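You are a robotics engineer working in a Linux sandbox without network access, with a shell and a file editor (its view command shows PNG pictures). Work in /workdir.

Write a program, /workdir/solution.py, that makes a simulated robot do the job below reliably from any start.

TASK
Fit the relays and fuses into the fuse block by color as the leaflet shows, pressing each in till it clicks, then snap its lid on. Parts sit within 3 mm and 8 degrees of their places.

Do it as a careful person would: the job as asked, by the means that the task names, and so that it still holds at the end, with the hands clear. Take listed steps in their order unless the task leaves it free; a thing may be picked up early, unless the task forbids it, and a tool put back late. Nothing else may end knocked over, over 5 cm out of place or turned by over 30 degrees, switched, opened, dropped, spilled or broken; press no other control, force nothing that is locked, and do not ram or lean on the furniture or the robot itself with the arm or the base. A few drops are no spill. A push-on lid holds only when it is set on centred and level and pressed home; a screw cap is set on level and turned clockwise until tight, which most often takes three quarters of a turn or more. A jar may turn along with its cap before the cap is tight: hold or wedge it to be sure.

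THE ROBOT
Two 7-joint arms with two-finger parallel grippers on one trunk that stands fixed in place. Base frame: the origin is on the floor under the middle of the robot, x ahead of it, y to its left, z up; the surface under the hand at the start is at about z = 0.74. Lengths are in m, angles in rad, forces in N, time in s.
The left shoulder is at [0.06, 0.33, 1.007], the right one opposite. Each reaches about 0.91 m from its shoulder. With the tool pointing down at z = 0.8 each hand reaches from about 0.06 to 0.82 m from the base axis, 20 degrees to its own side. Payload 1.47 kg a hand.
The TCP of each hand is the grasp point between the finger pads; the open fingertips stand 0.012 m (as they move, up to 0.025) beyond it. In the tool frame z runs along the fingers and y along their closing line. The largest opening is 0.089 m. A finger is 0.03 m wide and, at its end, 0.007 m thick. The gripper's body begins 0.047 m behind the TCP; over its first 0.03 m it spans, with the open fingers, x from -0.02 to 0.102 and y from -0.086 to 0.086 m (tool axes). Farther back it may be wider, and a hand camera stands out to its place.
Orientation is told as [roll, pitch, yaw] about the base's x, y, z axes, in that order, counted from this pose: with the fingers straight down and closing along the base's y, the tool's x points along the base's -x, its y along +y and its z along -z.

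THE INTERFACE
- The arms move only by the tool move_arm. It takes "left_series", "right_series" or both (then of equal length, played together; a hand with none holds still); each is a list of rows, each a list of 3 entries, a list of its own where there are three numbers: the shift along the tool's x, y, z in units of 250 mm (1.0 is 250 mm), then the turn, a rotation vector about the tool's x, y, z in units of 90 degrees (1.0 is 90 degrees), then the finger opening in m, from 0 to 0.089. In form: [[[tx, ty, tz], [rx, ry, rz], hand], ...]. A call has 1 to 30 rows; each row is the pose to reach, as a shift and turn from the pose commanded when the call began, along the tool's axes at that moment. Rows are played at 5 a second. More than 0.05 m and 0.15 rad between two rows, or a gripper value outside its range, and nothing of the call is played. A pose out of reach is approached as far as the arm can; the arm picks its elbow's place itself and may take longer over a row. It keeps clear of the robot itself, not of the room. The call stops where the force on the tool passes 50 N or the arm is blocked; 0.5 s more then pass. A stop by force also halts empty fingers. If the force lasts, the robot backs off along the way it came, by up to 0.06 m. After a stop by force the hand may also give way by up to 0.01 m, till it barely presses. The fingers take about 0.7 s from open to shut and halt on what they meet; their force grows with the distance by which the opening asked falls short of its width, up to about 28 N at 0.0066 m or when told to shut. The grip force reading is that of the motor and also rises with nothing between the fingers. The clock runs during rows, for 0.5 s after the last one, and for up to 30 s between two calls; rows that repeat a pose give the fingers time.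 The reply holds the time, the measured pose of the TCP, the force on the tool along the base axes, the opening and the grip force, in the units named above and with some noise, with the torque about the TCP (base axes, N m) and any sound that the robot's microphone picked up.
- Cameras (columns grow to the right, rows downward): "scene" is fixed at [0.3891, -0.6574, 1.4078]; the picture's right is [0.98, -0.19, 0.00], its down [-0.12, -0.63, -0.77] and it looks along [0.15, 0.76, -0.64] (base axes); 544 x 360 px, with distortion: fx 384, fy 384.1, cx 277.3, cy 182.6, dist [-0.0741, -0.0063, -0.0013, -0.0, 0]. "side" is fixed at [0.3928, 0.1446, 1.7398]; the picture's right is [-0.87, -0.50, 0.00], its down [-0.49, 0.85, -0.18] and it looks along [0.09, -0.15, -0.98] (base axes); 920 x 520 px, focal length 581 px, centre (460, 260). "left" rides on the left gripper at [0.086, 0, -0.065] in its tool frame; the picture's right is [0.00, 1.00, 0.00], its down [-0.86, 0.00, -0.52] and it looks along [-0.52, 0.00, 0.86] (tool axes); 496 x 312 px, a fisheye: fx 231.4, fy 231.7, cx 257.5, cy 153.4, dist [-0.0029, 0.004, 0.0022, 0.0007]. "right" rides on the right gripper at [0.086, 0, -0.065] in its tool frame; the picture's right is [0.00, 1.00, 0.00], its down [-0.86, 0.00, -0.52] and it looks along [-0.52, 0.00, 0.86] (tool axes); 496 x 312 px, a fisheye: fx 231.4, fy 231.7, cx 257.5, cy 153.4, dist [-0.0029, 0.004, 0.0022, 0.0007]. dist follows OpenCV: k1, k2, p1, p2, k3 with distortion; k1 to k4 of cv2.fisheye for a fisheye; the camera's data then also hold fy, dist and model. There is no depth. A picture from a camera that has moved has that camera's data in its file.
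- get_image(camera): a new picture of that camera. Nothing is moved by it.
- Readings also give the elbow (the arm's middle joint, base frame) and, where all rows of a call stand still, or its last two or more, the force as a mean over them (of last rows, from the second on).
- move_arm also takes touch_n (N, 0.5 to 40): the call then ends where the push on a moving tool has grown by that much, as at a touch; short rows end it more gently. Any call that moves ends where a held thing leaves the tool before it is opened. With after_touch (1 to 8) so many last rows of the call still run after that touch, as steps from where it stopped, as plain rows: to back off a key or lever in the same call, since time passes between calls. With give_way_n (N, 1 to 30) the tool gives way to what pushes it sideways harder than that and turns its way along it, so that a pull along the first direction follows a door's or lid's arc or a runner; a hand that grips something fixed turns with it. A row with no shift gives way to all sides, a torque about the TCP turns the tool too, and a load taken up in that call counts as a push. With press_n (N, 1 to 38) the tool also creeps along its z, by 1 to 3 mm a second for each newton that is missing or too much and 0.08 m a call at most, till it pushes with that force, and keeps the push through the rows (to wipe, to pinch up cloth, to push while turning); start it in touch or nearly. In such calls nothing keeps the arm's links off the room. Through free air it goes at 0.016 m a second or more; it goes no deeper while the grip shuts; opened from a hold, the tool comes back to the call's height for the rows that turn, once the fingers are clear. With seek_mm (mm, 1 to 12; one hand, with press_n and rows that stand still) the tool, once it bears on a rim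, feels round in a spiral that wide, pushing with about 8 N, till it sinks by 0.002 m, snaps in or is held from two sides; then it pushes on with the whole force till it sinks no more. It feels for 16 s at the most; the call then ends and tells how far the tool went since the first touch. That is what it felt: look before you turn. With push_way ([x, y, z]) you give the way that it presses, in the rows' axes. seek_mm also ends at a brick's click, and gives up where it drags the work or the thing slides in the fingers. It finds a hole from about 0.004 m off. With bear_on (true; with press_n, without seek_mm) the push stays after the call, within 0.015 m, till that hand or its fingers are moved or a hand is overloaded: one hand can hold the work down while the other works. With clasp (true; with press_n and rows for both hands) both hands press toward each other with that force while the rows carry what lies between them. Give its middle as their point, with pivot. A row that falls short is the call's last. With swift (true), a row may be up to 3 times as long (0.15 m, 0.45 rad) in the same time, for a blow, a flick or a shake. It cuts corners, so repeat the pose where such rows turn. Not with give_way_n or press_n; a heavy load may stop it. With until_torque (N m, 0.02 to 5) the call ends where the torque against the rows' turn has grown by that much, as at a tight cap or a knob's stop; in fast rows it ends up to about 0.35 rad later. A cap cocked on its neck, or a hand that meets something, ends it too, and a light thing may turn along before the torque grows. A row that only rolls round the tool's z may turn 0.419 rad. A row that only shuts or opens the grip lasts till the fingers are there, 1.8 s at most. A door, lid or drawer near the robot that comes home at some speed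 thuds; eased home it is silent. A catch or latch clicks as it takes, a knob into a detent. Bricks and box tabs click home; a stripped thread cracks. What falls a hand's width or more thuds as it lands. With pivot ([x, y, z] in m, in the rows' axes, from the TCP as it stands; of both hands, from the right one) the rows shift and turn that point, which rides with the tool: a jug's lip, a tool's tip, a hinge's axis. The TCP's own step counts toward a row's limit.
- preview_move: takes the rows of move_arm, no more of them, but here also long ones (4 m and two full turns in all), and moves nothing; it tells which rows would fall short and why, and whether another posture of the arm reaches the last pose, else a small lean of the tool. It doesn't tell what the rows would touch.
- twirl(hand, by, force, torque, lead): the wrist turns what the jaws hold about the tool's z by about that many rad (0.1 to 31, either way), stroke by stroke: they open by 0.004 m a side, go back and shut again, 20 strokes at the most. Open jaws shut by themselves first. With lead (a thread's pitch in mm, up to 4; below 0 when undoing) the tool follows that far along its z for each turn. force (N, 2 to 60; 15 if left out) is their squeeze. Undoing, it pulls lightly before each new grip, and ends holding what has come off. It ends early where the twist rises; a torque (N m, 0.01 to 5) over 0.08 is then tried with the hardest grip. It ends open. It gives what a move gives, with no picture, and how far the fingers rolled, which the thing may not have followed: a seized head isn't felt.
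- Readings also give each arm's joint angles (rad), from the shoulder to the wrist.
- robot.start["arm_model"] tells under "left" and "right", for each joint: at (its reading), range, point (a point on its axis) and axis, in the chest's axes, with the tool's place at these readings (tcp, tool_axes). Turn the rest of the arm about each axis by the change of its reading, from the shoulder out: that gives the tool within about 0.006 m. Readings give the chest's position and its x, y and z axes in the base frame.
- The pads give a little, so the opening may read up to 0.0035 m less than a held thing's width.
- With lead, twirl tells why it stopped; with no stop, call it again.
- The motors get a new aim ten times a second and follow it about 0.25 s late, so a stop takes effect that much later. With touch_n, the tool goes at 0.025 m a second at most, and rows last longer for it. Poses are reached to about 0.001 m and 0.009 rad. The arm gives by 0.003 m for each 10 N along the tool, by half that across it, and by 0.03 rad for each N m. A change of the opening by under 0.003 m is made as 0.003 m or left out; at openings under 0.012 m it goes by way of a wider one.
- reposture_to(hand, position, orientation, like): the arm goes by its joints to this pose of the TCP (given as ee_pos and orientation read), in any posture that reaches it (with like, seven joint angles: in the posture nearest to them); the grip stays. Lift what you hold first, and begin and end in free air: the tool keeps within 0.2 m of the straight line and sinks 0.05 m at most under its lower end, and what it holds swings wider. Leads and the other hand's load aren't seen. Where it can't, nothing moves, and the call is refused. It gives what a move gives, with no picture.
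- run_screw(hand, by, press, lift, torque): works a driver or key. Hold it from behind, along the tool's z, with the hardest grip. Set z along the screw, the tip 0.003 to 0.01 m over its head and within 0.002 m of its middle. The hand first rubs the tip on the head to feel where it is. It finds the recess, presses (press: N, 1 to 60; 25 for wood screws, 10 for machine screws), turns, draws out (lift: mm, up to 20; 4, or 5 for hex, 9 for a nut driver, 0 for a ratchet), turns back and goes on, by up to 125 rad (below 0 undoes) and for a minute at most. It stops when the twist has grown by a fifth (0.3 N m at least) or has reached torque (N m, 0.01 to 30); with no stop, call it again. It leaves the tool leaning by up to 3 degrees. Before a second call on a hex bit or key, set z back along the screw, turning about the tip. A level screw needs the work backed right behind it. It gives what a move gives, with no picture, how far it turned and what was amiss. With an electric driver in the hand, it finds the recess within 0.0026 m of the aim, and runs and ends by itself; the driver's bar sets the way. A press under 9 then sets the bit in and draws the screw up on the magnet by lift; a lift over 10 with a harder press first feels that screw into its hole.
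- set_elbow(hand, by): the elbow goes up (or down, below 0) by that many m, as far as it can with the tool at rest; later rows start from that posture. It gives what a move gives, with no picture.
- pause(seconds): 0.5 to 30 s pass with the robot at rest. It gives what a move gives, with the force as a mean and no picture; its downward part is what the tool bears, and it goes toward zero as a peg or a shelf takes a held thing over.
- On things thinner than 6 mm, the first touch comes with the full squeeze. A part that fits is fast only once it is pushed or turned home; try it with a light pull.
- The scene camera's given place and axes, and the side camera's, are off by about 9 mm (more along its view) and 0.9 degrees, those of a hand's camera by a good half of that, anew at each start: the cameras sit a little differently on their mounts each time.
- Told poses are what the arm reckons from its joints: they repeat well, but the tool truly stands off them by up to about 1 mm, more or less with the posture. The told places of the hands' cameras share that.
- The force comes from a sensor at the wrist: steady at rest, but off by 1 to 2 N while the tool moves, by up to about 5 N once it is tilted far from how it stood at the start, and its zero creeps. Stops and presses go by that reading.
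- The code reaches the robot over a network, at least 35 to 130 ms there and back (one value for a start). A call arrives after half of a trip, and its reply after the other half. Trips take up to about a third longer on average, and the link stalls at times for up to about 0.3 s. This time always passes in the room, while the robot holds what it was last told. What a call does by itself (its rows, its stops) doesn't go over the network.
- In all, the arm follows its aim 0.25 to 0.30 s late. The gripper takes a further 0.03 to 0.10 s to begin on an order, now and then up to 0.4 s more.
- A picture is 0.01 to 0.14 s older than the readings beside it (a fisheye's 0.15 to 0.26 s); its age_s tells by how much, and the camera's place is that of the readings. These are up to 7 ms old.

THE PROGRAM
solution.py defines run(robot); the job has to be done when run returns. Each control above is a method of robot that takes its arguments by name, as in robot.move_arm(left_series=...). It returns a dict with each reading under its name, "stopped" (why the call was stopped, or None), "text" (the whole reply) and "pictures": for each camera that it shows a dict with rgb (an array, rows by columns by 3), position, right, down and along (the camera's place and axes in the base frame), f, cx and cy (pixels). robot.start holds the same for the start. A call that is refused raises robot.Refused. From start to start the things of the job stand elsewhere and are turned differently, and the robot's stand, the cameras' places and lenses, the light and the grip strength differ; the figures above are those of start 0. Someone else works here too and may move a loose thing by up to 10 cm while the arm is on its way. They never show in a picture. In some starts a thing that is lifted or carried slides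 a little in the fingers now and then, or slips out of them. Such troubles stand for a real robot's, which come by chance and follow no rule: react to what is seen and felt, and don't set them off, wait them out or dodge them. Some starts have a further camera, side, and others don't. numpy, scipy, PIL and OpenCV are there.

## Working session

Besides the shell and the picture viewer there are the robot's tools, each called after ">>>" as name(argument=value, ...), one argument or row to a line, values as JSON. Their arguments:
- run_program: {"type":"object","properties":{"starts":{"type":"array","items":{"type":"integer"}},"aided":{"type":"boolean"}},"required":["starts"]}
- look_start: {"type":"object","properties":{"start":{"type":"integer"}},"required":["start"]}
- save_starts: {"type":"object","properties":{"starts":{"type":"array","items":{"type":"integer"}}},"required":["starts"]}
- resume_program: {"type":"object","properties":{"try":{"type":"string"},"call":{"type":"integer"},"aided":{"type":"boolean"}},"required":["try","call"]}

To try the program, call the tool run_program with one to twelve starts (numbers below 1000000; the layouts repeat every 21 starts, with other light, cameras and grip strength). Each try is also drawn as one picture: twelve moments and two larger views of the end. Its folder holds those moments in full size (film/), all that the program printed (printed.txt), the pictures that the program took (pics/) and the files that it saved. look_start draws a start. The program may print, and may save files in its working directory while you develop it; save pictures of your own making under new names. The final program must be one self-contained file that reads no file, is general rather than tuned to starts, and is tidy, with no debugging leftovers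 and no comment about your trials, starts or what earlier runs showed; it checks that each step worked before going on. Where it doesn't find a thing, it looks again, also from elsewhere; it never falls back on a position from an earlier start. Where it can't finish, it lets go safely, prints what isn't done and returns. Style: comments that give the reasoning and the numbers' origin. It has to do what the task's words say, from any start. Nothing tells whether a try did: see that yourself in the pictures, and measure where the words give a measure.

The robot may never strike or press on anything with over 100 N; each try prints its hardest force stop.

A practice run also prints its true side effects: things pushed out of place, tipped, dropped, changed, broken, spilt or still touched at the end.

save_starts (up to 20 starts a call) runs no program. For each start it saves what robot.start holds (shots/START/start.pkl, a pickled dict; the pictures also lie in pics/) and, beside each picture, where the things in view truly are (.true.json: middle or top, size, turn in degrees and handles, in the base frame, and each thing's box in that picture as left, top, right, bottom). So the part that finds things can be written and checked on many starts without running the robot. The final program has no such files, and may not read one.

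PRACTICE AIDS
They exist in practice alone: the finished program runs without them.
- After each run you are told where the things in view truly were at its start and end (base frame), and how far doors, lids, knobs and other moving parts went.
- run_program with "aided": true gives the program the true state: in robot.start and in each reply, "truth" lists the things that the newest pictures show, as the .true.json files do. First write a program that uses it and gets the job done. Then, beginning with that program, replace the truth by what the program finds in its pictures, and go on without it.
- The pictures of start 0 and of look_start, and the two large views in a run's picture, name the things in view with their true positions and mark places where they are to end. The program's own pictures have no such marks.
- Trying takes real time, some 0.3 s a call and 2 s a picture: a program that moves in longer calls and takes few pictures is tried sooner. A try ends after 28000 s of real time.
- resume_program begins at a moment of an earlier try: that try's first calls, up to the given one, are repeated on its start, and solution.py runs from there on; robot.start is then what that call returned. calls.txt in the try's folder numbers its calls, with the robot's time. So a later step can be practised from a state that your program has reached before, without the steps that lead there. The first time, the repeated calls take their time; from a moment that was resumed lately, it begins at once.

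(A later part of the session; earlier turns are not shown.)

```bash
cd /workdir && cat src/g_search.py
```

```text
# ---------------------------------------------------------------- searching the table

CELL = 4 * MM
# A part's axes when it lies flat, lies on its narrow side, stands on its blades or on its head.
FLAT, ON_EDGE, UPRIGHT, HEAD_DOWN = turn(np.pi / 2 * np.array([EX, EY, 0 * EX, 2 * EX]))


class Part:
    def __init__(self, kind, T, score=1.0, slotted=False):
        self.kind, self.pose, self.score, self.slotted = kind, T, score, slotted
        self.shape, self.stuff = (LID, "dark") if kind == "lid" else (KINDS[kind][0], kind)
        self.studied = False

    def at(self, T):
        return Part(self.kind, T)

    @property
    def centre(self):
        return (self.pose @ self.shape.body[0])[:3, 3]

    @property
    def boxes(self):
        return placed(self.pose, self.shape.boxes)

    @property
    def bottom(self):
        return min(corners(b)[:, 2].min() for b in self.boxes)


def clearest(sights, point, count):
    worth = np.array([sight.locate(point[None])[1][0] for sight in sights])
    return [sights[k] for k in np.argsort(-worth)[:count] if worth[k] > 0]


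def plan(sights, stuffs, points):
    """For each stuff, its mean likeness at the points over all sights that show them."""
    total, weight = np.zeros((len(stuffs),) + points.shape[:-1], np.float32), np.float32(0.05)
    for sight in sights:
        at, worth = sight.locate(points)
        for layer, stuff in zip(total, stuffs):
            layer += worth * lookup(sight.likeness(stuff), at)
        weight = weight + worth.astype(np.float32)
    return total / weight


def search_box(sights, stuff, outline, grid):
    """The best place and turn for a large box on the table. Returns (score, pose)."""
    half = outline.body[1]
    seen = plan(sights, [stuff], grid + 2 * half[2] * EZ)[0]
    n = int(np.hypot(*half[:2]) / CELL) + 6
    offsets = np.stack(np.meshgrid(*[np.arange(-n, n + 1) * CELL] * 2, indexing="ij"), -1)
    best = (-np.inf, None)
    for angle in np.radians(np.arange(0, 180, 3)):
        outside = (np.abs(offsets @ yawed(angle)[:2, :2]) - half[:2]).max(-1)
        top, around = outside < 0, (outside > 0) & (outside < 4 * CELL)
        match = cv2.filter2D(seen, -1, top / top.sum() - around / around.sum(), borderType=cv2.BORDER_REPLICATE)
        if match.max() > best[0]:
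            best = (match.max(), pose(grid[np.unravel_index(match.argmax(), match.shape)], yawed(angle)))
    return refine_box(clearest(sights, best[1][:3, 3] + 2 * half[2] * EZ, 8), stuff, outline, best[1])


def refine_box(sights, stuff, outline, T):
    if not sights:
        return 0.0, T
    for blur, spread in ((2.5, 4 * MM), (1.0, 1 * MM)):
        score, T = outline.refine(sights, stuff, T, np.eye(3), [spread, spread, 0, 0, 0, 8 * spread], blur, spread)
    return score, T


def search_fallen_lid(sights, near, across):
    """A lid that has fallen may lie on other things or lean on them, within so far across from
    the pose near on the table. Returns (score, pose)."""
    outline, rng, fits = OUTLINES[LID], np.random.default_rng(0), [(0.0, near)]
    sights = clearest(sights, near[:3, 3] + 0.08 * EZ, 4)
    steps = rng.uniform(-1, 1, (2400, 6)) * (across, 0.04, 0.02, 0.1, 0.45, 0.15) + (0, 0, 0.025, 0, 0, 0)
    poses = stepped(near @ LID_BODY[0], steps) @ inv(LID_BODY[0])
    if sights:
        scores = outline.score(sights, "dark", poses, 4.0)
        for T in poses[np.argsort(-scores)[:5]]:
            for blur, size in ((4.0, 10 * MM), (2.0, 3 * MM), (1.0, 1 * MM)):
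                score, T = outline.refine(sights, "dark", T, near[:3, :3], size * np.array([1, 1, 1, 6, 10, 6]), blur)
            fits.append((score, T))
    return max(fits, key=lambda fit: fit[0])


def search_leaflet(sights, grid):
    """It stands somewhere behind the block and faces the robot. Returns (score, pose)."""
    feet = grid[len(grid) // 2::5, ::5].reshape(-1, 3)
    sights = sorted(sights, key=lambda sight: -sight.pose[0, 2] - sight.pose[0, 3])[:8]
    poses = pose(feet, LEAFLET_LEAN)
    T = poses[LEAFLET_OUTLINE.score(sights, "paper", poses, 5.0).argmax()]
    for blur, spread in ((5.0, 10 * MM), (2.5, 3 * MM)):
        score, T = LEAFLET_OUTLINE.refine(sights, "paper", T, np.eye(3), [spread, spread, 0, 0, 0, 3 * spread], blur)
    return score, T


def resting(shape, point, supports):
    """The poses in which a part may rest about a point, and how unusual each is."""
    stances = [(FLAT, shape.size[1] / 2, 0), (ON_EDGE, shape.size[0] / 2, 0.05),
               (UPRIGHT, shape.size[2] / 2 + BLADE, 0.08), (HEAD_DOWN, shape.size[2] / 2, 0.08)]
    spots = np.array([(x, y, 0) for x in (-6, -2, 2, 6) for y in (-6, -2, 2, 6)]) * MM
    poses, odd = [], []
    for k, b in enumerate(grown([b for b, _ in supports], np.array([6, 6, 0]) * MM)):
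        drop = first_hit(point + EZ, -EZ[None], [b])[0][0]
        for R, rise, rare in stances if np.isfinite(drop) else ():
            for angle in np.radians(np.arange(0, 180 if R[2, 2] ** 2 > 0.5 else 360, 15)):
                poses.append(pose(point + spots + (1 - drop + rise) * EZ, yawed(angle) @ R) @ inv(shape.body[0]))
                odd += [rare + (0.05 if k else 0)] * len(spots)
    return np.reshape(poses, (-1, 4, 4)), np.array(odd)


def in_slot(sights, kind, strip, near=None):
    """The best fit for a part that stands across a strip with its blades in a slot.

    This is a narrow guess, and a pale part earns little by its colour on the white strip:
    its score is raised by 0.35, which puts an empty strip at about 0.2.
    """
    (B, half), outline = strip, OUTLINES[KINDS[kind][0]]
    poses = B @ pose(np.arange(-0.125, 0.126, 0.002)[:, None] * EX + half[2] * EZ, yawed(np.pi / 2))
    if near is not None:
        poses = poses[np.linalg.norm(poses[:, :2, 3] - near[:2], axis=1) < 0.02]
    if not len(poses):
        return Part(kind, B, -1.0)
    worth = np.array([sight.locate(poses[:, :3, 3] + 0.03 * EZ)[1] for sight in sights])
    worth *= worth > 0.2
    scores = sum(w * outline.evidence(sight, kind, poses, 1.0) for sight, w in zip(sights, worth) if w.any())
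    scores = (scores - 0.1) / (worth.sum(0) + 0.1)
    T = poses[scores.argmax()]
    T = outline.refine(clearest(sights, T[:3, 3] + 0.03 * EZ, 6) or sights, kind, T, np.eye(3),
                       [0.5 * MM, 0.5 * MM, 0, 0, 0, 0.02], 1.0, rounds=4)[1]
    return Part(kind, T, scores.max() + 0.35, slotted=True)


def fit_part(sights, kind, point, supports):
    """The part of this kind that best explains the sights near the point."""
    shape = KINDS[kind][0]
    outline, best = OUTLINES[shape], Part(kind, pose(point), -1.0)
    poses, odd = resting(shape, point, supports)
    if not len(poses):
        return best
    scores = outline.score(sights[:4], kind, poses, 2.5) - odd
    for _ in range(4):
        k = scores.argmax()
        score, T = outline.refine(sights, kind, poses[k], np.eye(3), [2 * MM, 2 * MM, 0, 0, 0, 0.1], 1.0, rounds=5)
        if score - odd[k] > best.score:
            best = Part(kind, T, score - odd[k])
        alike = np.linalg.norm(poses[:, :3, :3] - poses[k, :3, :3], axis=1).max(1) < 0.6
        scores[alike & (np.abs(poses[:, 2, 3] - poses[k, 2, 3]) < 1 * MM)] = -np.inf
    slots = [in_slot(sights, kind, b, point) for b, stuff in supports if stuff == "paper"]
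    return max([leaning(sights, best, [b for b, _ in sights[0].known[1:]])] + slots, key=lambda part: part.score)


def leaning(sights, part, props):
    """A part may lean on one of the props: all six freedoms, if that is clearly better."""
    outline, middle, axes = OUTLINES[part.shape], part.shape.body[0], np.eye(3)
    level, T = outline.refine(sights, part.kind, part.pose, axes, [0.5 * MM, 0.5 * MM, 0, 0, 0, 0.03], 1.0)
    flat, tries = Part(part.kind, T, min(level, part.score + 0.02)), []
    if part.score < 0.25 or gaps(part.boxes, props).min() > 4 * MM:
        return flat
    for lean in (0 * EX, 0.35 * EZ, -0.35 * EZ, 0.25 * EX, -0.25 * EX):
        start = Part(part.kind, T @ middle @ pose(R=turn(lean)) @ inv(middle), 0)
        tries.append(outline.refine(sights, part.kind, moved(start.pose, (part.bottom - start.bottom) * EZ),
                                    axes, np.repeat([2 * MM, 0.1], 3), 1.5, rounds=5))
    score, free = outline.refine(sights, part.kind, max(tries, key=lambda t: t[0])[1], axes,
                                 np.repeat([0.8 * MM, 0.05], 3), 1.0)
    free = Part(part.kind, free, score - 0.03)
    propped = abs(free.pose[2, :3]).max() < np.cos(0.15) and gaps(free.boxes, props).min() < 2 * MM
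    return free if propped and free.score > level and free.bottom > part.bottom - 8 * MM else flat


def tumbled(sights, part):
    """A part that has fallen on other things may lie any way up, even with a corner in a socket.
    So much freedom always fits a little better, for which 0.08 is taken off the score."""
    outline, rng = OUTLINES[part.shape], np.random.default_rng(0)
    poses = pose(part.centre + rng.uniform(-7, 7, (3000, 3)) * MM,
                 Rotation.from_quat(rng.normal(size=(3000, 4))).as_matrix()) @ inv(part.shape.body[0])
    fits = sorted(zip(outline.score(sights, part.kind, poses, 3.0), poses), key=lambda fit: -fit[0])
    for keep, blur, size in ((12, 2.5, 1.0), (4, 1.5, 0.5), (2, 1.0, 0.25)):
        spread = size * np.repeat([3 * MM, 0.2], 3)
        fits = sorted((outline.refine(sights, part.kind, T, np.eye(3), spread, blur, rounds=5)
                       for _, T in fits[:keep]), key=lambda fit: -fit[0])
    return Part(part.kind, fits[0][1], fits[0][0] - 0.08)


def true_kind(sights, part):
    """Of the kinds of this shape, the one that fits its lit upper face best. In the shade orange
    passes for brown, and grey for black."""
    kinds, outline = [kind for kind in KINDS if KINDS[kind][0] is part.shape], OUTLINES[part.shape]
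    upper = (outline.extra == 0) & (unit(outline.areas) @ part.pose[2, :3] > 0.6)
    fits = np.zeros(len(kinds))
    for sight in sights:
        at, worth = sight.locate(apply(part.pose, outline.points[upper]))
        fits += [lookup(np.log(sight.density(kind, 0.02) + 1e-6), at) @ (worth > 0) for kind in kinds]
    return kinds[fits.argmax()]


def search_parts(sights, kinds, grid, allowed, supports):
    """Candidates for each kind, from the strips and the peaks of its colour at five heights, best first."""
    heights, names, found = np.array([6, 15, 26, 38, 55]) * MM, sorted(set(kinds)), []
    for kind, layer in zip(names, plan(sights, names, grid + heights[:, None, None, None] * EZ)):
        found += [in_slot(sights, kind, b) for b, stuff in supports if stuff == "paper"]
        layer = gaussian_filter(layer, (0, 1.3, 1.3)) - 0.5 * np.maximum(gaussian_filter(layer, (0, 6, 6)), 0)
        best = np.where(allowed, layer.max(0), -1)
        for tried in range(14):
            i, j = np.unravel_index(best.argmax(), best.shape)
            point = grid[i, j] + heights[layer[:, i, j].argmax()] * EZ
            near = clearest(sights, point + 0.01 * EZ, 6)
            # A very good fit ends the search at once, a fair one after six peaks.
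            good = [part.centre for part in found if part.kind == kind and part.score > (0.9 if tried < 6 else 0.55)]
            if best[i, j] < 0 or (good and (kinds.count(kind) == 1 or np.ptp(good, axis=0).max() > 0.02)):
                break
            part = fit_part(near, kind, point, supports) if near else None
            if part and true_kind(near, part) == kind:
                found.append(part)
            best[np.linalg.norm(grid - grid[i, j], axis=-1) < 0.022] = -1
    return sorted(found, key=lambda part: -part.score)


def bare_wood(sights, grid):
    """Where the table top shows: in a good share of the sights, since tall things hide it in some."""
    share, weight = 0, 0.02
    for sight in sights:
        at, worth = sight.locate(grid)
        share, weight = share + worth * (lookup(sight.map("wood", 1.0), at) > -0.35), weight + worth
    return share / weight > 0.3


def footprint(boxes, grid):
    mask = np.zeros(grid.shape[:2], np.uint8)
    axes = np.stack([grid[1, 0] - grid[0, 0], grid[0, 1] - grid[0, 0]]) / CELL ** 2
    for b in boxes:
        cells = np.round((corners(b) - grid[0, 0]) @ axes[::-1].T).astype(np.int32)
        cv2.fillConvexPoly(mask, cv2.convexHull(cells), 1)
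    return mask > 0


def table_top(bare):
    """The largest stretch of wood with all that stands on it; the next table begins after a gap."""
    _, labels, stats, _ = cv2.connectedComponentsWithStats(cv2.erode(bare.astype(np.uint8), np.ones((5, 5))))
    wood = cv2.dilate((labels == 1 + stats[1:, cv2.CC_STAT_AREA].argmax()).astype(np.uint8), np.ones((5, 5)))
    return cv2.fillConvexPoly(wood, cv2.convexHull(cv2.findNonZero(wood)), 1) > 0


def upright_box(points, margin, half_height):
    (x, y), size, angle = cv2.minAreaRect(points[:, :2].astype(np.float32))
    return pose([x, y, points[0, 2]], yawed(np.radians(angle))), np.r_[np.array(size) / 2 + margin, half_height]


def blobs(mask, grid):
    """Boxes round the patches of a mask. Small things nearby are taken to be up to 45 mm tall."""
    count, labels = cv2.connectedComponents(cv2.morphologyEx(mask.astype(np.uint8), cv2.MORPH_OPEN, np.ones((2, 2))))
    boxes = [upright_box(grid[labels == k], CELL, 0.045) for k in range(1, count) if (labels == k).sum() >= 8]
    return [b for b in boxes if b[1].max() < 0.075]


class Table:
    """Where everything stands, as last seen."""

    def __init__(self, block):
        self.block, self.lid, self.leaflet, self.headroom = block, None, None, HEADROOM
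        self.strips, self.parts, self.seated, self.clutter, self.hunches = [], [], [], [], []
        self.bumps = []     # boxes round the spots where a hand met something unseen
        self.grid = apply(block, np.stack(np.meshgrid(
            np.arange(-0.38, 0.42, CELL), np.arange(-0.55, 0.55, CELL), -BLOCK_HEIGHT, indexing="ij"), -1)[:, :, 0])
        self.top, self.bare = np.ones(self.grid.shape[:2], bool), np.zeros(self.grid.shape[:2], bool)
        self.board = placed(block, [box((-900, 900), (-900, 900), (-60, -30))])[0]

    @property
    def height(self):
        return self.block[2, 3] - BLOCK_HEIGHT

    @property
    def ceiling(self):
        return self.height + self.headroom

    def supports(self, but=None):
        """What a part can rest on, the table first: pairs of box and stuff."""
        dark = placed(self.block, BLOCK_BOXES[:3])
        if self.lid is not None and but != "lid":
            dark += placed(self.lid, LID_BOXES)
        return ([(self.board, "wood")] + [(b, "dark") for b in dark]
                + [(placed(T, [STRIP_BOX])[0], "paper") for T in self.strips])

    def rests(self):
        """The supports, and the collars, on which a dropped part may come to lie."""
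        return self.supports() + [(b, "dark") for b in placed(self.block, BLOCK_BOXES[3:])]

    def tall(self):
        """The leaflet, and the next workplaces: they have fixtures from half a metre to either
        side, and their own leaflets in the far corners."""
        if self.leaflet is None:
            return []
        front = (inv(self.block) @ self.leaflet)[0, 3] / MM - 15
        return placed(self.leaflet, [LEAFLET_STAND]) + placed(
            self.block, [box(x, (s * y, s * 800), (-30, z))
                         for x, y, z in (((front, 700), 395, 240), ((-400, 700), 500, 130)) for s in (-1, 1)])

    def seated_parts(self):
        return [Part(socket[0], self.block @ seat(socket)) for socket in self.seated]

    def known(self, but=None):
        return (self.supports(but) + [(b, "print") for b in self.tall()]
                + [(part.boxes[0], part.kind) for part in self.parts + self.seated_parts() if part is not but])

    def obstacles(self, but=None):
        """Everything on the table that a hand must keep off."""
        return (placed(self.block, BLOCK_BOXES[3:]) + [b for b, _ in self.supports(but)[1:]]
                + self.tall() + self.clutter + [part.boxes[0] for part in self.seated_parts()]
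                + [b for part in self.parts if part is not but for b in part.boxes])

    def sights(self, views, but=None):
        known = self.known(but)
        Sight.map.cache_clear()     # the earlier sights are done with
        return [Sight(view, known) for view in views]

    def missing(self):
        """The kinds of the parts that are neither seated nor known to lie somewhere."""
        kinds = [socket[0] for socket in SOCKETS if socket not in self.seated]
        for part in self.parts:
            kinds.remove(part.kind)
        return kinds

    def complete(self):
        return self.lid is not None and not self.missing()

    def find_lid(self, views):
        self.lid = None
        sights = self.sights(views)
        score, T = search_box(sights, "dark", OUTLINES[LID], self.grid)
        if len(self.seated) == len(SOCKETS):
            debug("   flat lid %.2f" % score, T[:3, 3].round(3))
            fallen = max(search_fallen_lid(sights, T, 0.03),
                         search_fallen_lid(sights, moved(self.block, -BLOCK_HEIGHT * EZ), 0.1), key=lambda fit: fit[0])
            if fallen[0] > score + 0.05:
                score, T = fallen
        self.lid = T if score > 0.25 else None
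        debug("   lid %.2f" % score, T[:3, 3].round(3))

    def find_parts(self, views):
        """Where two kinds claim one spot (brown and orange, grey and white), the better fit has it."""
        if not self.missing():
            return
        reach = np.min([np.linalg.norm(self.grid - SHOULDER[hand], axis=-1) for hand in HANDS], 0)
        allowed = self.top & ~footprint(self.tall(), self.grid) & (reach < 0.88)
        self.hunches = search_parts(self.sights(views), self.missing(), self.grid, allowed, self.rests())
        for part in self.hunches:
            if part.kind in self.missing() and self.credible(part):
                self.add(part)
                debug("   found", part.kind, "%.2f" % part.score, part.centre.round(3), part.slotted, part.pose[2, :3].round(2))

    def refit(self, kind, point, views):
        """Adds a part of this kind if the views show one about the point, and returns it.
        While the fit is less than good, the search widens: to 35 mm round, then to any way up."""
        sights, rests = self.sights(views), self.rests()
        if not sights:
            return None
        fits = [fit_part(sights, kind, point, rests)]
        if fits[0].score < 0.8:
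            near = np.linalg.norm((self.grid - point)[..., :2], axis=-1) < 0.035
            fits += [part for part in search_parts(sights, [kind], self.grid, near, rests)
                     if np.linalg.norm((part.centre - point)[:2]) < 0.045]
        best = max(fits, key=lambda part: part.score)
        if 0.1 < best.score < 0.8 and len(sights) > 1 and gaps(best.boxes, self.obstacles()).min() < 8 * MM:
            fits.append(tumbled(sights, best))
        debug("   refit", kind, [("%.2f" % p.score, ((p.centre - point) * 1e3).round().tolist(), p.pose[2, :3].round(2).tolist()) for p in sorted(fits, key=lambda p: -p.score)[:2]])
        for part in sorted(fits, key=lambda part: -part.score):
            if self.credible(part) and true_kind(sights, part) == kind:
                self.add(part)
                return part
        return None

    def credible(self, part):
        """Parts that are there mostly score from 0.5 up, while other things and shadows stay under 0.4.
        Where the wood was bare before there is nothing to mistake for a part, but a shadow for a brown one.
        Nor can it be inside another thing, though it may dip into the block's sockets."""
        under = self.bare[footprint(grown(part.boxes[:1], CELL), self.grid)]
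        newcomer = part.kind != "brown" and under.sum() > 0.9 * under.size
        return part.score > (0.28 if newcomer else 0.42) and all(
            gaps(part.boxes[:1], [b]).min() > (-10 if stuff == "dark" else -4) * MM for b, stuff in self.known())

    def add(self, part):
        self.parts.append(part)
        self.clutter = [b for b in self.clutter if np.linalg.norm(b[0][:2, 3] - part.centre[:2]) > 0.02]

    def confirm(self, part, views):
        """Whether the part still lies where it was seen; if so its pose is brought up to date."""
        sights = clearest(self.sights(views, part), part.centre + 0.012 * EZ, 3)
        if not sights:
            return True
        score, T = OUTLINES[part.shape].refine(sights, part.kind, part.pose, np.eye(3),
                                               [1.5 * MM, 1.5 * MM, 0, 0, 0, 0.05], 1.0, 0.01)
        debug("   confirm", part.kind, "%.2f" % part.score, "%.2f" % score, np.round((T - part.pose)[:2, 3] * 1e3, 1))
        if score + 0.35 * part.slotted < 0.55 * min(part.score, 1.0):
            return False
        part.pose = T
        return True

    def confirm_lid(self, views):
        """From near by its ends are out of sight, so a small shift along its length means nothing."""
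        sights = clearest(self.sights(views, "lid"), apply(self.lid, LID_HANDLE[0][None, :3, 3])[0] + 0.01 * EZ, 4)
        score, T = refine_box(sights, "dark", OUTLINES[LID], self.lid)
        debug("   confirm lid %.2f" % score, np.round((T - self.lid)[:2, 3] * 1e3, 1))
        across, along = (inv(self.lid) @ T)[:2, 3]
        if score < 0.2 or abs(across) > 6 * MM or abs(along) > 12 * MM:
            return False
        self.lid = T @ pose(-along * EY)
        return True

    def update(self, views):
        """Forgets what the views show to be gone, and searches them for all that is missing."""
        if self.lid is None or (self.shown(views, self.lid[:3, 3] + 0.06 * EZ) and not self.confirm_lid(views)):
            self.find_lid(views)
        self.parts = [part for part in self.parts
                      if not self.shown(views, part.centre + 0.02 * EZ) or self.confirm(part, views)]
        self.find_parts(views)

    def shown(self, views, point):
        """Whether the point lies near, and well within, one of the views."""
        return any(np.linalg.norm(ray) < 0.3 and unit(ray)[2] > 0.85
                   for ray in (apply(inv(view.pose), point[None])[0] for view in views))

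    def map(self, views):
        self.find_lid(views)
        score, T = search_leaflet(self.sights(views), self.grid)
        self.leaflet = T if score > 0.07 else None
        for _ in range(2):
            score, T = search_box(self.sights(views), "paper", STRIP_OUTLINE, self.grid)
            if score > 0.4:
                self.strips.append(T)
        self.bare = bare_wood(self.sights(views), self.grid)
        self.top = table_top(self.bare)
        self.board = upright_box(self.grid[self.top] - 0.02 * EZ, 0, 0.02)
        self.find_parts(views)
        explained = placed(self.block, BLOCK_BOXES) + [b for b, _ in self.known()[1:]] + [
            placed(part.pose, [part.shape.hull])[0] for part in self.parts]
        inland = cv2.erode(self.top.astype(np.uint8), np.ones((7, 7))) > 0
        self.clutter = blobs(inland & ~self.bare & ~footprint(grown(explained, 0.02), self.grid), self.grid)
```

```bash
cd /workdir && cat src/h_scene.py src/i_grasps.py
```

```text
# ---------------------------------------------------------------- looking around

TABLE_Z = 0.74      # from the task; the block's measured height replaces it


class Scene:
    """The robot at its table, and the moves that serve to look at it."""

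    def __init__(self, robot):
        self.robot, self.arms = robot, Arms(robot)
        self.eyes = {h: Eye(robot.start["pictures"][h], self.arms.tool(h)) for h in HANDS}
        self.block, self.table, self.blocks, self.rounds = None, None, {}, 0

    @property
    def height(self):
        return TABLE_Z if self.block is None else self.block[2, 3] - BLOCK_HEIGHT

    @property
    def ceiling(self):
        return self.height + HEADROOM if self.table is None else self.table.ceiling

    def obstacles(self):
        """Hands travel above all that lies on the table, so it doesn't matter if some of it is moved."""
        slab = placed(pose(self.ceiling * EZ), [box((0, 1500), (-1000, 1000), (-150, 0))])
        if self.table is not None and self.table.tall():
            return slab + self.table.tall()
        if self.block is None:
            return slab
        # Till the leaflet is found, the hands keep off all that is more than 0.24 m behind the block.
        behind = self.block @ pose([0.24, 0, -BLOCK_HEIGHT], LEAFLET_LEAN)
        return slab + placed(behind, [box((0, 100), (-800, 400), (0, 300))])

    def picture(self, hand):
        """Fisheye pictures are up to 0.26 s old, so the hand first stands still for a moment."""
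        self.arms.rest(hand, 1)
        taken = self.robot.get_image(camera=hand)["pictures"][hand]
        return View(self.eyes[hand], taken, self.arms.gap(hand))

    def go(self, hand, T):
        self.arms.go(hand, T, self.obstacles())

    def park(self, hand):
        self.arms.park(hand, self.obstacles())

    def aimed(self, hand, target, R, distance, ahead, aside=0.0):
        """The tool's pose with axes R that has the target so far from the camera, at the angles
        ahead (towards the fingers) and aside from the tool's axis."""
        ray = unit(np.array([-np.tan(ahead), np.tan(aside), 1.0]))
        return pose(target - R @ (self.eyes[hand].mount[:3, 3] + distance * ray), R)

    def outwards(self, hand, point):
        """The rotation axis that swings the fingers away from the shoulder, which adds reach."""
        return unit(np.cross(point - SHOULDER[hand], EZ))

    def tour(self, hand, stops):
        """A picture at each stop (target, yaw, lean, distance, ahead), leaning out where needed."""
        views = []
        for target, yaw, lean, distance, ahead in stops:
            for extra in np.arange(0, 0.7, 0.1):
                R = pointing(SIDE[hand] * yaw, lean + extra * self.outwards(hand, target))
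                T = self.aimed(hand, target, R, distance, ahead)
                if in_reach(hand, T) and self.arms.route(hand, T, grown(self.obstacles(), 0.01)) is not None:
                    self.go(hand, T)
                    views.append(self.picture(hand))
                    break
        return views

    def find_block(self):
        """Searches the first pictures, then views from elsewhere, till 8 of 12 sockets agree."""
        def pictures():
            for hand in HANDS:
                yield View(self.eyes[hand], self.robot.start["pictures"][hand], self.arms.gap(hand))
            for hand in HANDS:
                self.park(OTHER[hand])
                for x, y in ((0.55, 0.0), (0.55, 0.25), (0.4, 0.1), (0.7, 0.1), (0.55, 0.45)):
                    target = np.array([x, y * SIDE[hand], TABLE_Z])
                    yield from self.tour(hand, [(target, 0.3, np.zeros(3), 0.38, 0.4)])

        for view in pictures():
            block, count, misfit = fit_block([view], search_block(view, TABLE_Z + BLOCK_HEIGHT)[1], (6, 2))
            if count >= 8 and misfit < 1:
                self.block = block
                return
        raise Trouble("the fuse block is nowhere to be seen")

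    def calibrate(self, hand):
        """The told mount may be off by a centimetre or more. Views of the block from all round tell
        its error across the tool, leaning ones its error along it. Each arm keeps the block's place
        as it finds it, which takes up the millimetre by which the arm itself is off."""
        def spot(y):
            return apply(self.block, y * EY[None])[0]

        level, lean = np.zeros(3), 0.35
        stops = [(spot(0.05), 0.3, level, 0.19, 0.3), (spot(-0.04), 0.3, lean * EY, 0.19, 0.45),
                 (spot(0.02), 1.6, level, 0.19, 0.3), (spot(0), 2.4, -lean * SIDE[hand] * EX, 0.2, 0.4),
                 (spot(-0.06), 3.1, level, 0.18, 0.3), (spot(0.06), 3.1, level, 0.18, 0.3),
                 (spot(0), 3.1, -lean * EY, 0.19, 0.45), (spot(-0.02), 4.6, level, 0.19, 0.3)]
        views = self.tour(hand, stops)
        # 12 mm is under half the pitch of the fuses, so that no socket passes for the next one.
        block, count, misfit = fit_block(views, self.block, (12, 12, 8, 6, 3, 2), calibrate=True)
        debug("calibrate", hand, len(views), count, "%.2f" % misfit, (block[:3, 3] * 1e3).round(1))
        if count < 50 or misfit > 0.8:
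            self.eyes[hand].error = np.zeros(6)
            raise Trouble(f"the {hand} camera could not be calibrated")
        self.block = self.blocks[hand] = block
        self.eyes[hand].wood = bench_colour(views, block)
        return views

    def overlook(self, hand):
        """The hand's half of the table from outside and from inside, so that neither glare nor a
        tall thing hides a part in all pictures. Each new round takes other viewpoints."""
        twist, wider = ((0, 0), (0.7, 0.07), (-0.7, -0.05))[self.rounds % 3]
        stops = [(np.array([self.block[0, 3] + x, self.block[1, 3] + (y + wider) * SIDE[hand], self.height]),
                  yaw + twist, np.zeros(3), 0.27, 0.35)
                 for x, y, yaw in ((0.16, 0.22, 4.6), (-0.12, 0.22, 4.6), (-0.17, 0.02, 3.1),
                                   (-0.12, 0.22, 1.6), (0.16, 0.22, 1.6), (0.09, 0.03, 1.6))]
        return self.tour(hand, stops)

    def survey(self):
        self.find_block()
        views = []
        for hand in HANDS:
            self.park(OTHER[hand])
            views += self.calibrate(hand) + self.overlook(hand)
        if apart(*self.blocks.values())[0] > 6 * MM:    # each arm is true to about 1 mm
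            raise Trouble("the two cameras disagree about the block")
        self.block = moved(self.block, (self.blocks["left"] - self.blocks["right"])[:3, 3] / 2)
        self.table = Table(self.block)
        self.table.map(views)

    def vantage(self, hand, target, earlier):
        """Goes to a near viewpoint on the target that differs from the earlier views."""
        now, options = self.arms.posture(hand), []
        for yaw, lean, distance, ahead, aside in itertools.product(
                np.arange(0, 2 * np.pi, np.pi / 8), (0, 0.2, 0.4), (0.155, 0.2), (0.25, 0.5), (-0.4, 0, 0.4)):
            R = pointing(yaw, lean * self.outwards(hand, target))
            options.append(self.aimed(hand, target, R, distance, ahead, aside))
        options = np.array(options)
        options = options[in_reach(hand, options)]
        sight = (options @ self.eyes[hand].mount)[:, :3, 3] - target
        q = posture(hand, options)
        cost = (0.25 * np.abs(q[:, 6] - now[6]) + np.linalg.norm(q[:, 3:6], axis=1)
                + 10 * np.linalg.norm(sight, axis=1) + 2 * (1 - unit(sight)[:, 2]))
        for view in earlier:
            angle = np.arccos(np.clip(unit(sight) @ unit(view.pose[:3, 3] - target), -1, 1))
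            cost += 4 * np.maximum(0.65 - angle, 0)
        blockers = [b for b, _ in self.table.supports()[1:]]
        for offset in 0.015 * np.array([EX, -EX, EY, -EY]):
            cost += 0.7 * (first_hit(target + offset, sight - offset, blockers)[0] < 1)
        for k in np.argsort(cost)[:80]:
            if self.arms.route(hand, options[k], grown(self.obstacles(), 0.008)) is not None:
                self.go(hand, options[k])
                return [self.picture(hand)]
        return []

    def nearer(self, point):
        """The hand that is nearer to a point, with the other one put out of its way."""
        hand = min(HANDS, key=lambda h: np.linalg.norm(SHOULDER[h] - point))
        self.park(OTHER[hand])
        return hand

    def study(self, point):
        """Two near views of a point, from different sides."""
        hand, views = self.nearer(point), []
        for _ in range(2):
            views += self.vantage(hand, point, views)
        return views

    def search(self, done, point=None):
        """Looks for what has gone astray: round the point, over the whole table, and at last from
        near by at whatever bears some likeness to a missing part."""
        table = self.table
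        if point is not None:
            target = np.r_[point[:2], self.height]
            stops = [(target, yaw, np.zeros(3), 0.24, 0.35) for yaw in (1.6, 3.1, 4.6)]
            table.update(self.tour(self.nearer(point), stops))
            if done():
                return
        views = []
        self.rounds += 1
        for hand in HANDS:
            self.park(OTHER[hand])
            views += self.overlook(hand)
        table.update(views)
        for hunch in [part for part in table.hunches if part.kind in table.missing()][:8]:
            if not done() and hunch.kind in table.missing():
                table.refit(hunch.kind, hunch.centre, self.study(hunch.centre))


# ---------------------------------------------------------------- choosing a grasp

def clearance(poses, boxes, obstacles):
    """The least gap between boxes that ride with each pose and the obstacles, up to 30 mm."""
    room = np.full(len(poses), 0.03)
    for b in placed(poses, boxes) if len(poses) else ():
        points = corners(b).reshape(-1, 3)
        swept = (pose((points.min(0) + points.max(0)) / 2), np.ptp(points, axis=0) / 2)
        near = [o for o, gap in zip(obstacles, gaps([swept], obstacles)[0]) if gap < 0.03]
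        if near:
            room = np.minimum(room, gaps([b], near).min((1, 2)))
    return room


def lowest(poses, boxes):
    return np.min([corners(b)[..., 2].min(-1) for b in placed(poses, boxes)], 0)


def under_pads(holds, points, width, margin=0.0):
    seen = apply(inv(holds), points)
    return (np.abs(seen[..., 0]) < 15 * MM - margin) & (seen[..., 2] < fingertip(width) - margin)


class Grasps:
    """The grasps that close along one axis of a thing, from above and at one tilt about that axis.

    holds: tool poses in the thing's frame, for all offsets along the fingers' width and all depths;
    area: what the pads cover of its body, in square mm; room: the least gap on the way in, to the
    thing itself or to an obstacle, with the jaws open by play on either side.
    """

    def __init__(self, thing, axis, tilt, camera, floor, obstacles):
        (B, half), body = thing.shape.hull if axis == 2 else thing.shape.body, thing.shape.body
        self.axis, self.tilt, self.width = axis, tilt, 2 * half[axis]
        up = thing.pose[2, :3] * (np.arange(3) != axis)
        y = camera * np.eye(3)[axis]
        z = turn(tilt * y) @ (-np.sign(up) * (np.arange(3) == np.abs(up).argmax()))
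        R = np.stack([np.cross(y, z), y, z], 1)
        start = -(np.abs(z) @ half) - fingertip(self.width)
        holds = pose(B[:3, 3], R) @ pose([(u, 0, start + depth) for u in np.arange(-24, 24.1, 1.5) * MM
                                          for depth in np.r_[5:10, 11:26:2] * MM])
        spots = np.stack(np.meshgrid(*[np.linspace(-0.97, 0.97, 30)] * 2), -1).reshape(-1, 2)
        face = np.insert(spots, axis, 0, axis=1) * body[1] + body[0][:3, 3]
        area = under_pads(holds, face, self.width).mean(1) * 4 * body[1].prod() / body[1][axis] / MM ** 2
        if axis == 2:       # end to end, one pad bears on the blades alone
            area *= under_pads(holds, np.array([T[:3, 3] for T, _ in thing.shape.blades]), self.width, 2 * MM).mean(1)
        sound = (area > 35) & (lowest(thing.pose @ holds, hand_boxes(self.width)) > floor + 1.5 * MM)
        self.holds, self.area = holds[sound], area[sound]
        self.room, self.play = np.full(sound.sum(), -1.0), np.zeros(sound.sum())
        for play in np.array([7, 5, 3.5, 2.5, 1.5]) * MM:
            room = np.minimum(clearance(thing.pose @ self.holds, hand_boxes(self.width + 2 * play), obstacles), play)
            self.room, self.play = np.maximum(room, self.room), np.where(room > self.room, play, self.play)

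    @classmethod
    def all(cls, thing, floor, obstacles, axes=(0, 1, 2)):
        return [cls(thing, axis, tilt, camera, floor, obstacles)
                for axis in axes if abs(thing.pose[2, axis]) < 0.6
                for tilt in np.radians([0, 15, -15, 22, -22, 30, -30, 45, -45]) for camera in (1, -1)]

    def worth(self):
        """Room counts most, up to the 4 mm that cover the errors of eye and arm."""
        return (np.minimum(self.room / MM, 4) + 0.1 * self.room / MM + np.sqrt(self.area) / 10
                - 1.5 * abs(self.tilt) - 0.7 * (self.axis == 2) - 100 * (self.room < 0.5 * MM))

    def best(self, thing, hand, use, worth):
        k = worth.argmax()
        return Plan(thing, self.holds[k], hand, use, worth[k], self.room[k], min(OPEN, self.width + 2 * self.play[k]))

    def leaves_head(self, shape):
        """For a hand-over: square on, camera over the blades, and 13.5 mm of the head left free."""
        covered = self.holds[:, 2, 3] + 15 * MM
        return (self.holds[:, 2, 0] < -0.99) & (covered < shape.size[2] - 13.5 * MM) & (self.area > 45)

    def on_head(self, shape):
        """For pushing home: along the part, well centred, and with the tips clear of the collar."""
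        tips = apply(self.holds, np.array([[x, 0, fingertip(self.width)] for x in (-15 * MM, 0, 15 * MM)]))
        return ((self.holds[:, 2, 2] < -0.95) & (np.abs(tips[:, 1, :2]).max(1) < 2 * MM)
                & (tips[..., 2].min(1) > 9.5 * MM) & (tips[:, 1, 2] < shape.size[2] - 8 * MM))


class Plan:
    """One hold by one hand, and what it is for: to 'fit', 'pass' on, 'move' or 'drag' the thing."""

    def __init__(self, thing, hold, hand, use, worth, room, opening=0.0, shift=None):
        self.thing, self.hold, self.hand, self.use, self.worth = thing, hold, hand, use, worth
        self.room, self.opening, self.shift = room, opening, shift

    @property
    def tool(self):
        return self.thing.pose @ self.hold


def best_of(plans):
    """Whatever rules a plan out takes 100 off its worth."""
    return max((plan for plan in plans if plan and plan.worth > -50), key=lambda plan: plan.worth, default=None)


def backed(T, ceiling):
    """The tool drawn back along its axis till the fingertips are clear of all that stands under the ceiling."""
    rise = np.maximum(ceiling + 0.01 - lowest(T, finger_boxes(0.03)), 0.02)
    return T @ pose(np.multiply.outer(rise / T[..., 2, 2], EZ))


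def reaches(hand, T, ceiling):
    return in_reach(hand, T, 0.008) & in_reach(hand, backed(T, ceiling), 0.008)


def strain(hand, T):
    """What counts against a pose: a stretched arm, and a roll near the wrist's stop, which swings the elbow out."""
    return 2 * stretch(hand, T) + 1.5 * (np.abs(posture(hand, T)[..., 6] - np.radians(170)) > np.radians(160))


def shunned(hand, poses, failures):
    """What failed before is put back behind other ways of taking the thing."""
    return sum(2.0 * ((np.linalg.norm(poses[:, :3, 3] - T[:3, 3], axis=1) < 0.012)
                      & (np.abs(poses[:, :3, :3] - T[:3, :3]).max((1, 2)) < 0.2))
               for tried, T in failures if tried == hand)


def plan_part(table, part, home, failures):
    """The best grasp of a part that is to go to the pose home, or, with none, just out of the way."""
    plans, shape, standing = [], part.shape, abs(part.pose[2, 2]) > 0.7
    for grasps in Grasps.all(part, table.height, table.obstacles(part)):
        tools = part.pose @ grasps.holds
        for hand in HANDS if len(tools) else ():
            worth = (grasps.worth() - 100 * ~reaches(hand, tools, table.ceiling) - shunned(hand, tools, failures)
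                     - strain(hand, tools))
            # A standing part that can't go straight in is laid down, which takes a tilted grasp.
            uses = {"move": worth + 3 * abs(grasps.tilt) * standing - 1.5 * standing}
            if home is not None and standing:
                fits = [reaches(hand, home @ pose(R=yawed(a)) @ grasps.holds, table.ceiling) for a in (0, np.pi)]
                uses["fit"] = worth + 3 - 100 * ~(grasps.on_head(shape) & (fits[0] | fits[1]))
            elif home is not None and reaches(OTHER[hand], home @ pose(0.04 * EZ, DOWN), table.ceiling):
                uses["pass"] = worth + 2.7 - 100 * ~grasps.leaves_head(shape)
            plans += [grasps.best(part, hand, use, value) for use, value in uses.items()]
    return best_of(plans)


def drags(table, part):
    """Shifts that gain a part room, or bring it nearer the 0.7 m that an upright hand reaches.
    Returns pairs of gain and shift, the best first."""
    shifts = np.array([length * yawed(angle)[:, 0] for length in (0.02, 0.035, 0.05)
                       for angle in np.radians(np.arange(0, 360, 15))])
    steps = np.linspace(0, 1, 8)[:, None, None] * shifts
    room = gaps(placed(pose(steps), part.boxes), table.obstacles(part)).min(2)
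    # On its way the part may come no nearer to anything that it all but touches.
    free = (room >= np.minimum(room[0], 2 * MM) - 0.3 * MM).all((0, 2))
    free &= gaps(placed(pose(1.5 * shifts), part.boxes[:1]), [table.board])[:, 0, 0] < 8 * MM
    far = np.min([np.linalg.norm((part.centre + steps - SHOULDER[hand])[..., :2], axis=-1) for hand in HANDS], 0)
    ease = np.minimum(room.min(2), 0.016) - 0.5 * np.maximum(far - 0.7, 0)
    gain = ease[-1] - ease[0] - 0.1 * np.linalg.norm(shifts, axis=1)
    return [(gain[n], shifts[n]) for n in np.argsort(-gain) if free[n] and gain[n] > 0]


def touching(point, R):
    """Tool poses with the axes R in which the shut fingers rest their lowest edge on a point."""
    tips = corners(box((-15, 15), (-6.5, 6.5), (0, 0)))[::2] + fingertip(0) * EZ
    weight = np.exp(-(R[:, 2] @ tips.T) / (0.5 * MM))
    return pose(point, R) @ pose(-(weight @ tips) / weight.sum(1, keepdims=True))


def plan_drag(table, part, failures):
    """For a part that the fingers can't get round: they press on its top, shut, and slide it."""
    obstacles, (B, half), plans = table.obstacles(part) + [table.board], part.boxes[0], []
    k = np.abs(B[2, :3]).argmax()
    top = B[:3, 3] + np.sign(B[2, k]) * half[k] * B[:3, k]
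    for (gain, shift), hand, lean in itertools.product(drags(table, part)[:8], HANDS, (0, 0.2, 0.35, 0.5, 0.65)):
        out = unit(np.cross(top - SHOULDER[hand], EZ))
        tools = touching(top, np.array([pointing(yaw, lean * out) for yaw in np.radians(np.arange(0, 360, 15))]))
        path = np.array([moved(tools, share * shift) for share in np.linspace(0, 1, 5)])
        clear = clearance(path.reshape(-1, 4, 4), hand_boxes(0), obstacles).reshape(len(path), -1).min(0)
        worth = (np.minimum(clear / MM, 4) / 4 + gain / 0.01 - 2 * lean - 1 - 100 * (clear < 1 * MM)
                 - 100 * ~reaches(hand, path, table.ceiling).all(0) - shunned(hand, tools, failures)
                 - 0.1 * np.abs(posture(hand, tools)[:, 6] - np.pi))
        best = worth.argmax()
        plans.append(Plan(part, inv(part.pose) @ tools[best], hand, "drag", worth[best], clear[best], shift=shift))
    return best_of(plans)


def lid_home(block, lid):
    """The lid's pose on the block, the way round that it lies."""
    return block @ pose(-LID_OVERLAP * EZ, yawed(np.pi * (block[:3, 0] @ lid[:3, 0] < 0)))


def plan_lid(table, failures):
    """The best grasp over the middle of the lid's handle, by a hand that also reaches the block with it."""
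    lid, plans = Part("lid", table.lid), []
    for grasps in Grasps.all(lid, table.height, table.obstacles("lid") + lid.boxes[:1]):
        tools, homes = lid.pose @ grasps.holds, lid_home(table.block, lid.pose) @ grasps.holds
        off_centre = np.linalg.norm((grasps.holds @ pose(0.018 * EZ))[:, :2, 3], axis=1)
        for hand in HANDS if len(tools) else ():
            reached = np.all([in_reach(hand, moved(T, rise * EZ), 0.008) for T in (tools, homes)
                              for rise in (0, 0.08)], 0) & reaches(hand, tools, table.ceiling)
            worth = (grasps.worth() - 100 * ~reached - shunned(hand, tools, failures) - 200 * off_centre
                     - strain(hand, tools) - 0.1 * np.abs(posture(hand, tools)[:, 6] - np.pi))
            plans.append(grasps.best(lid, hand, "fit", worth))
    return best_of(plans)
```

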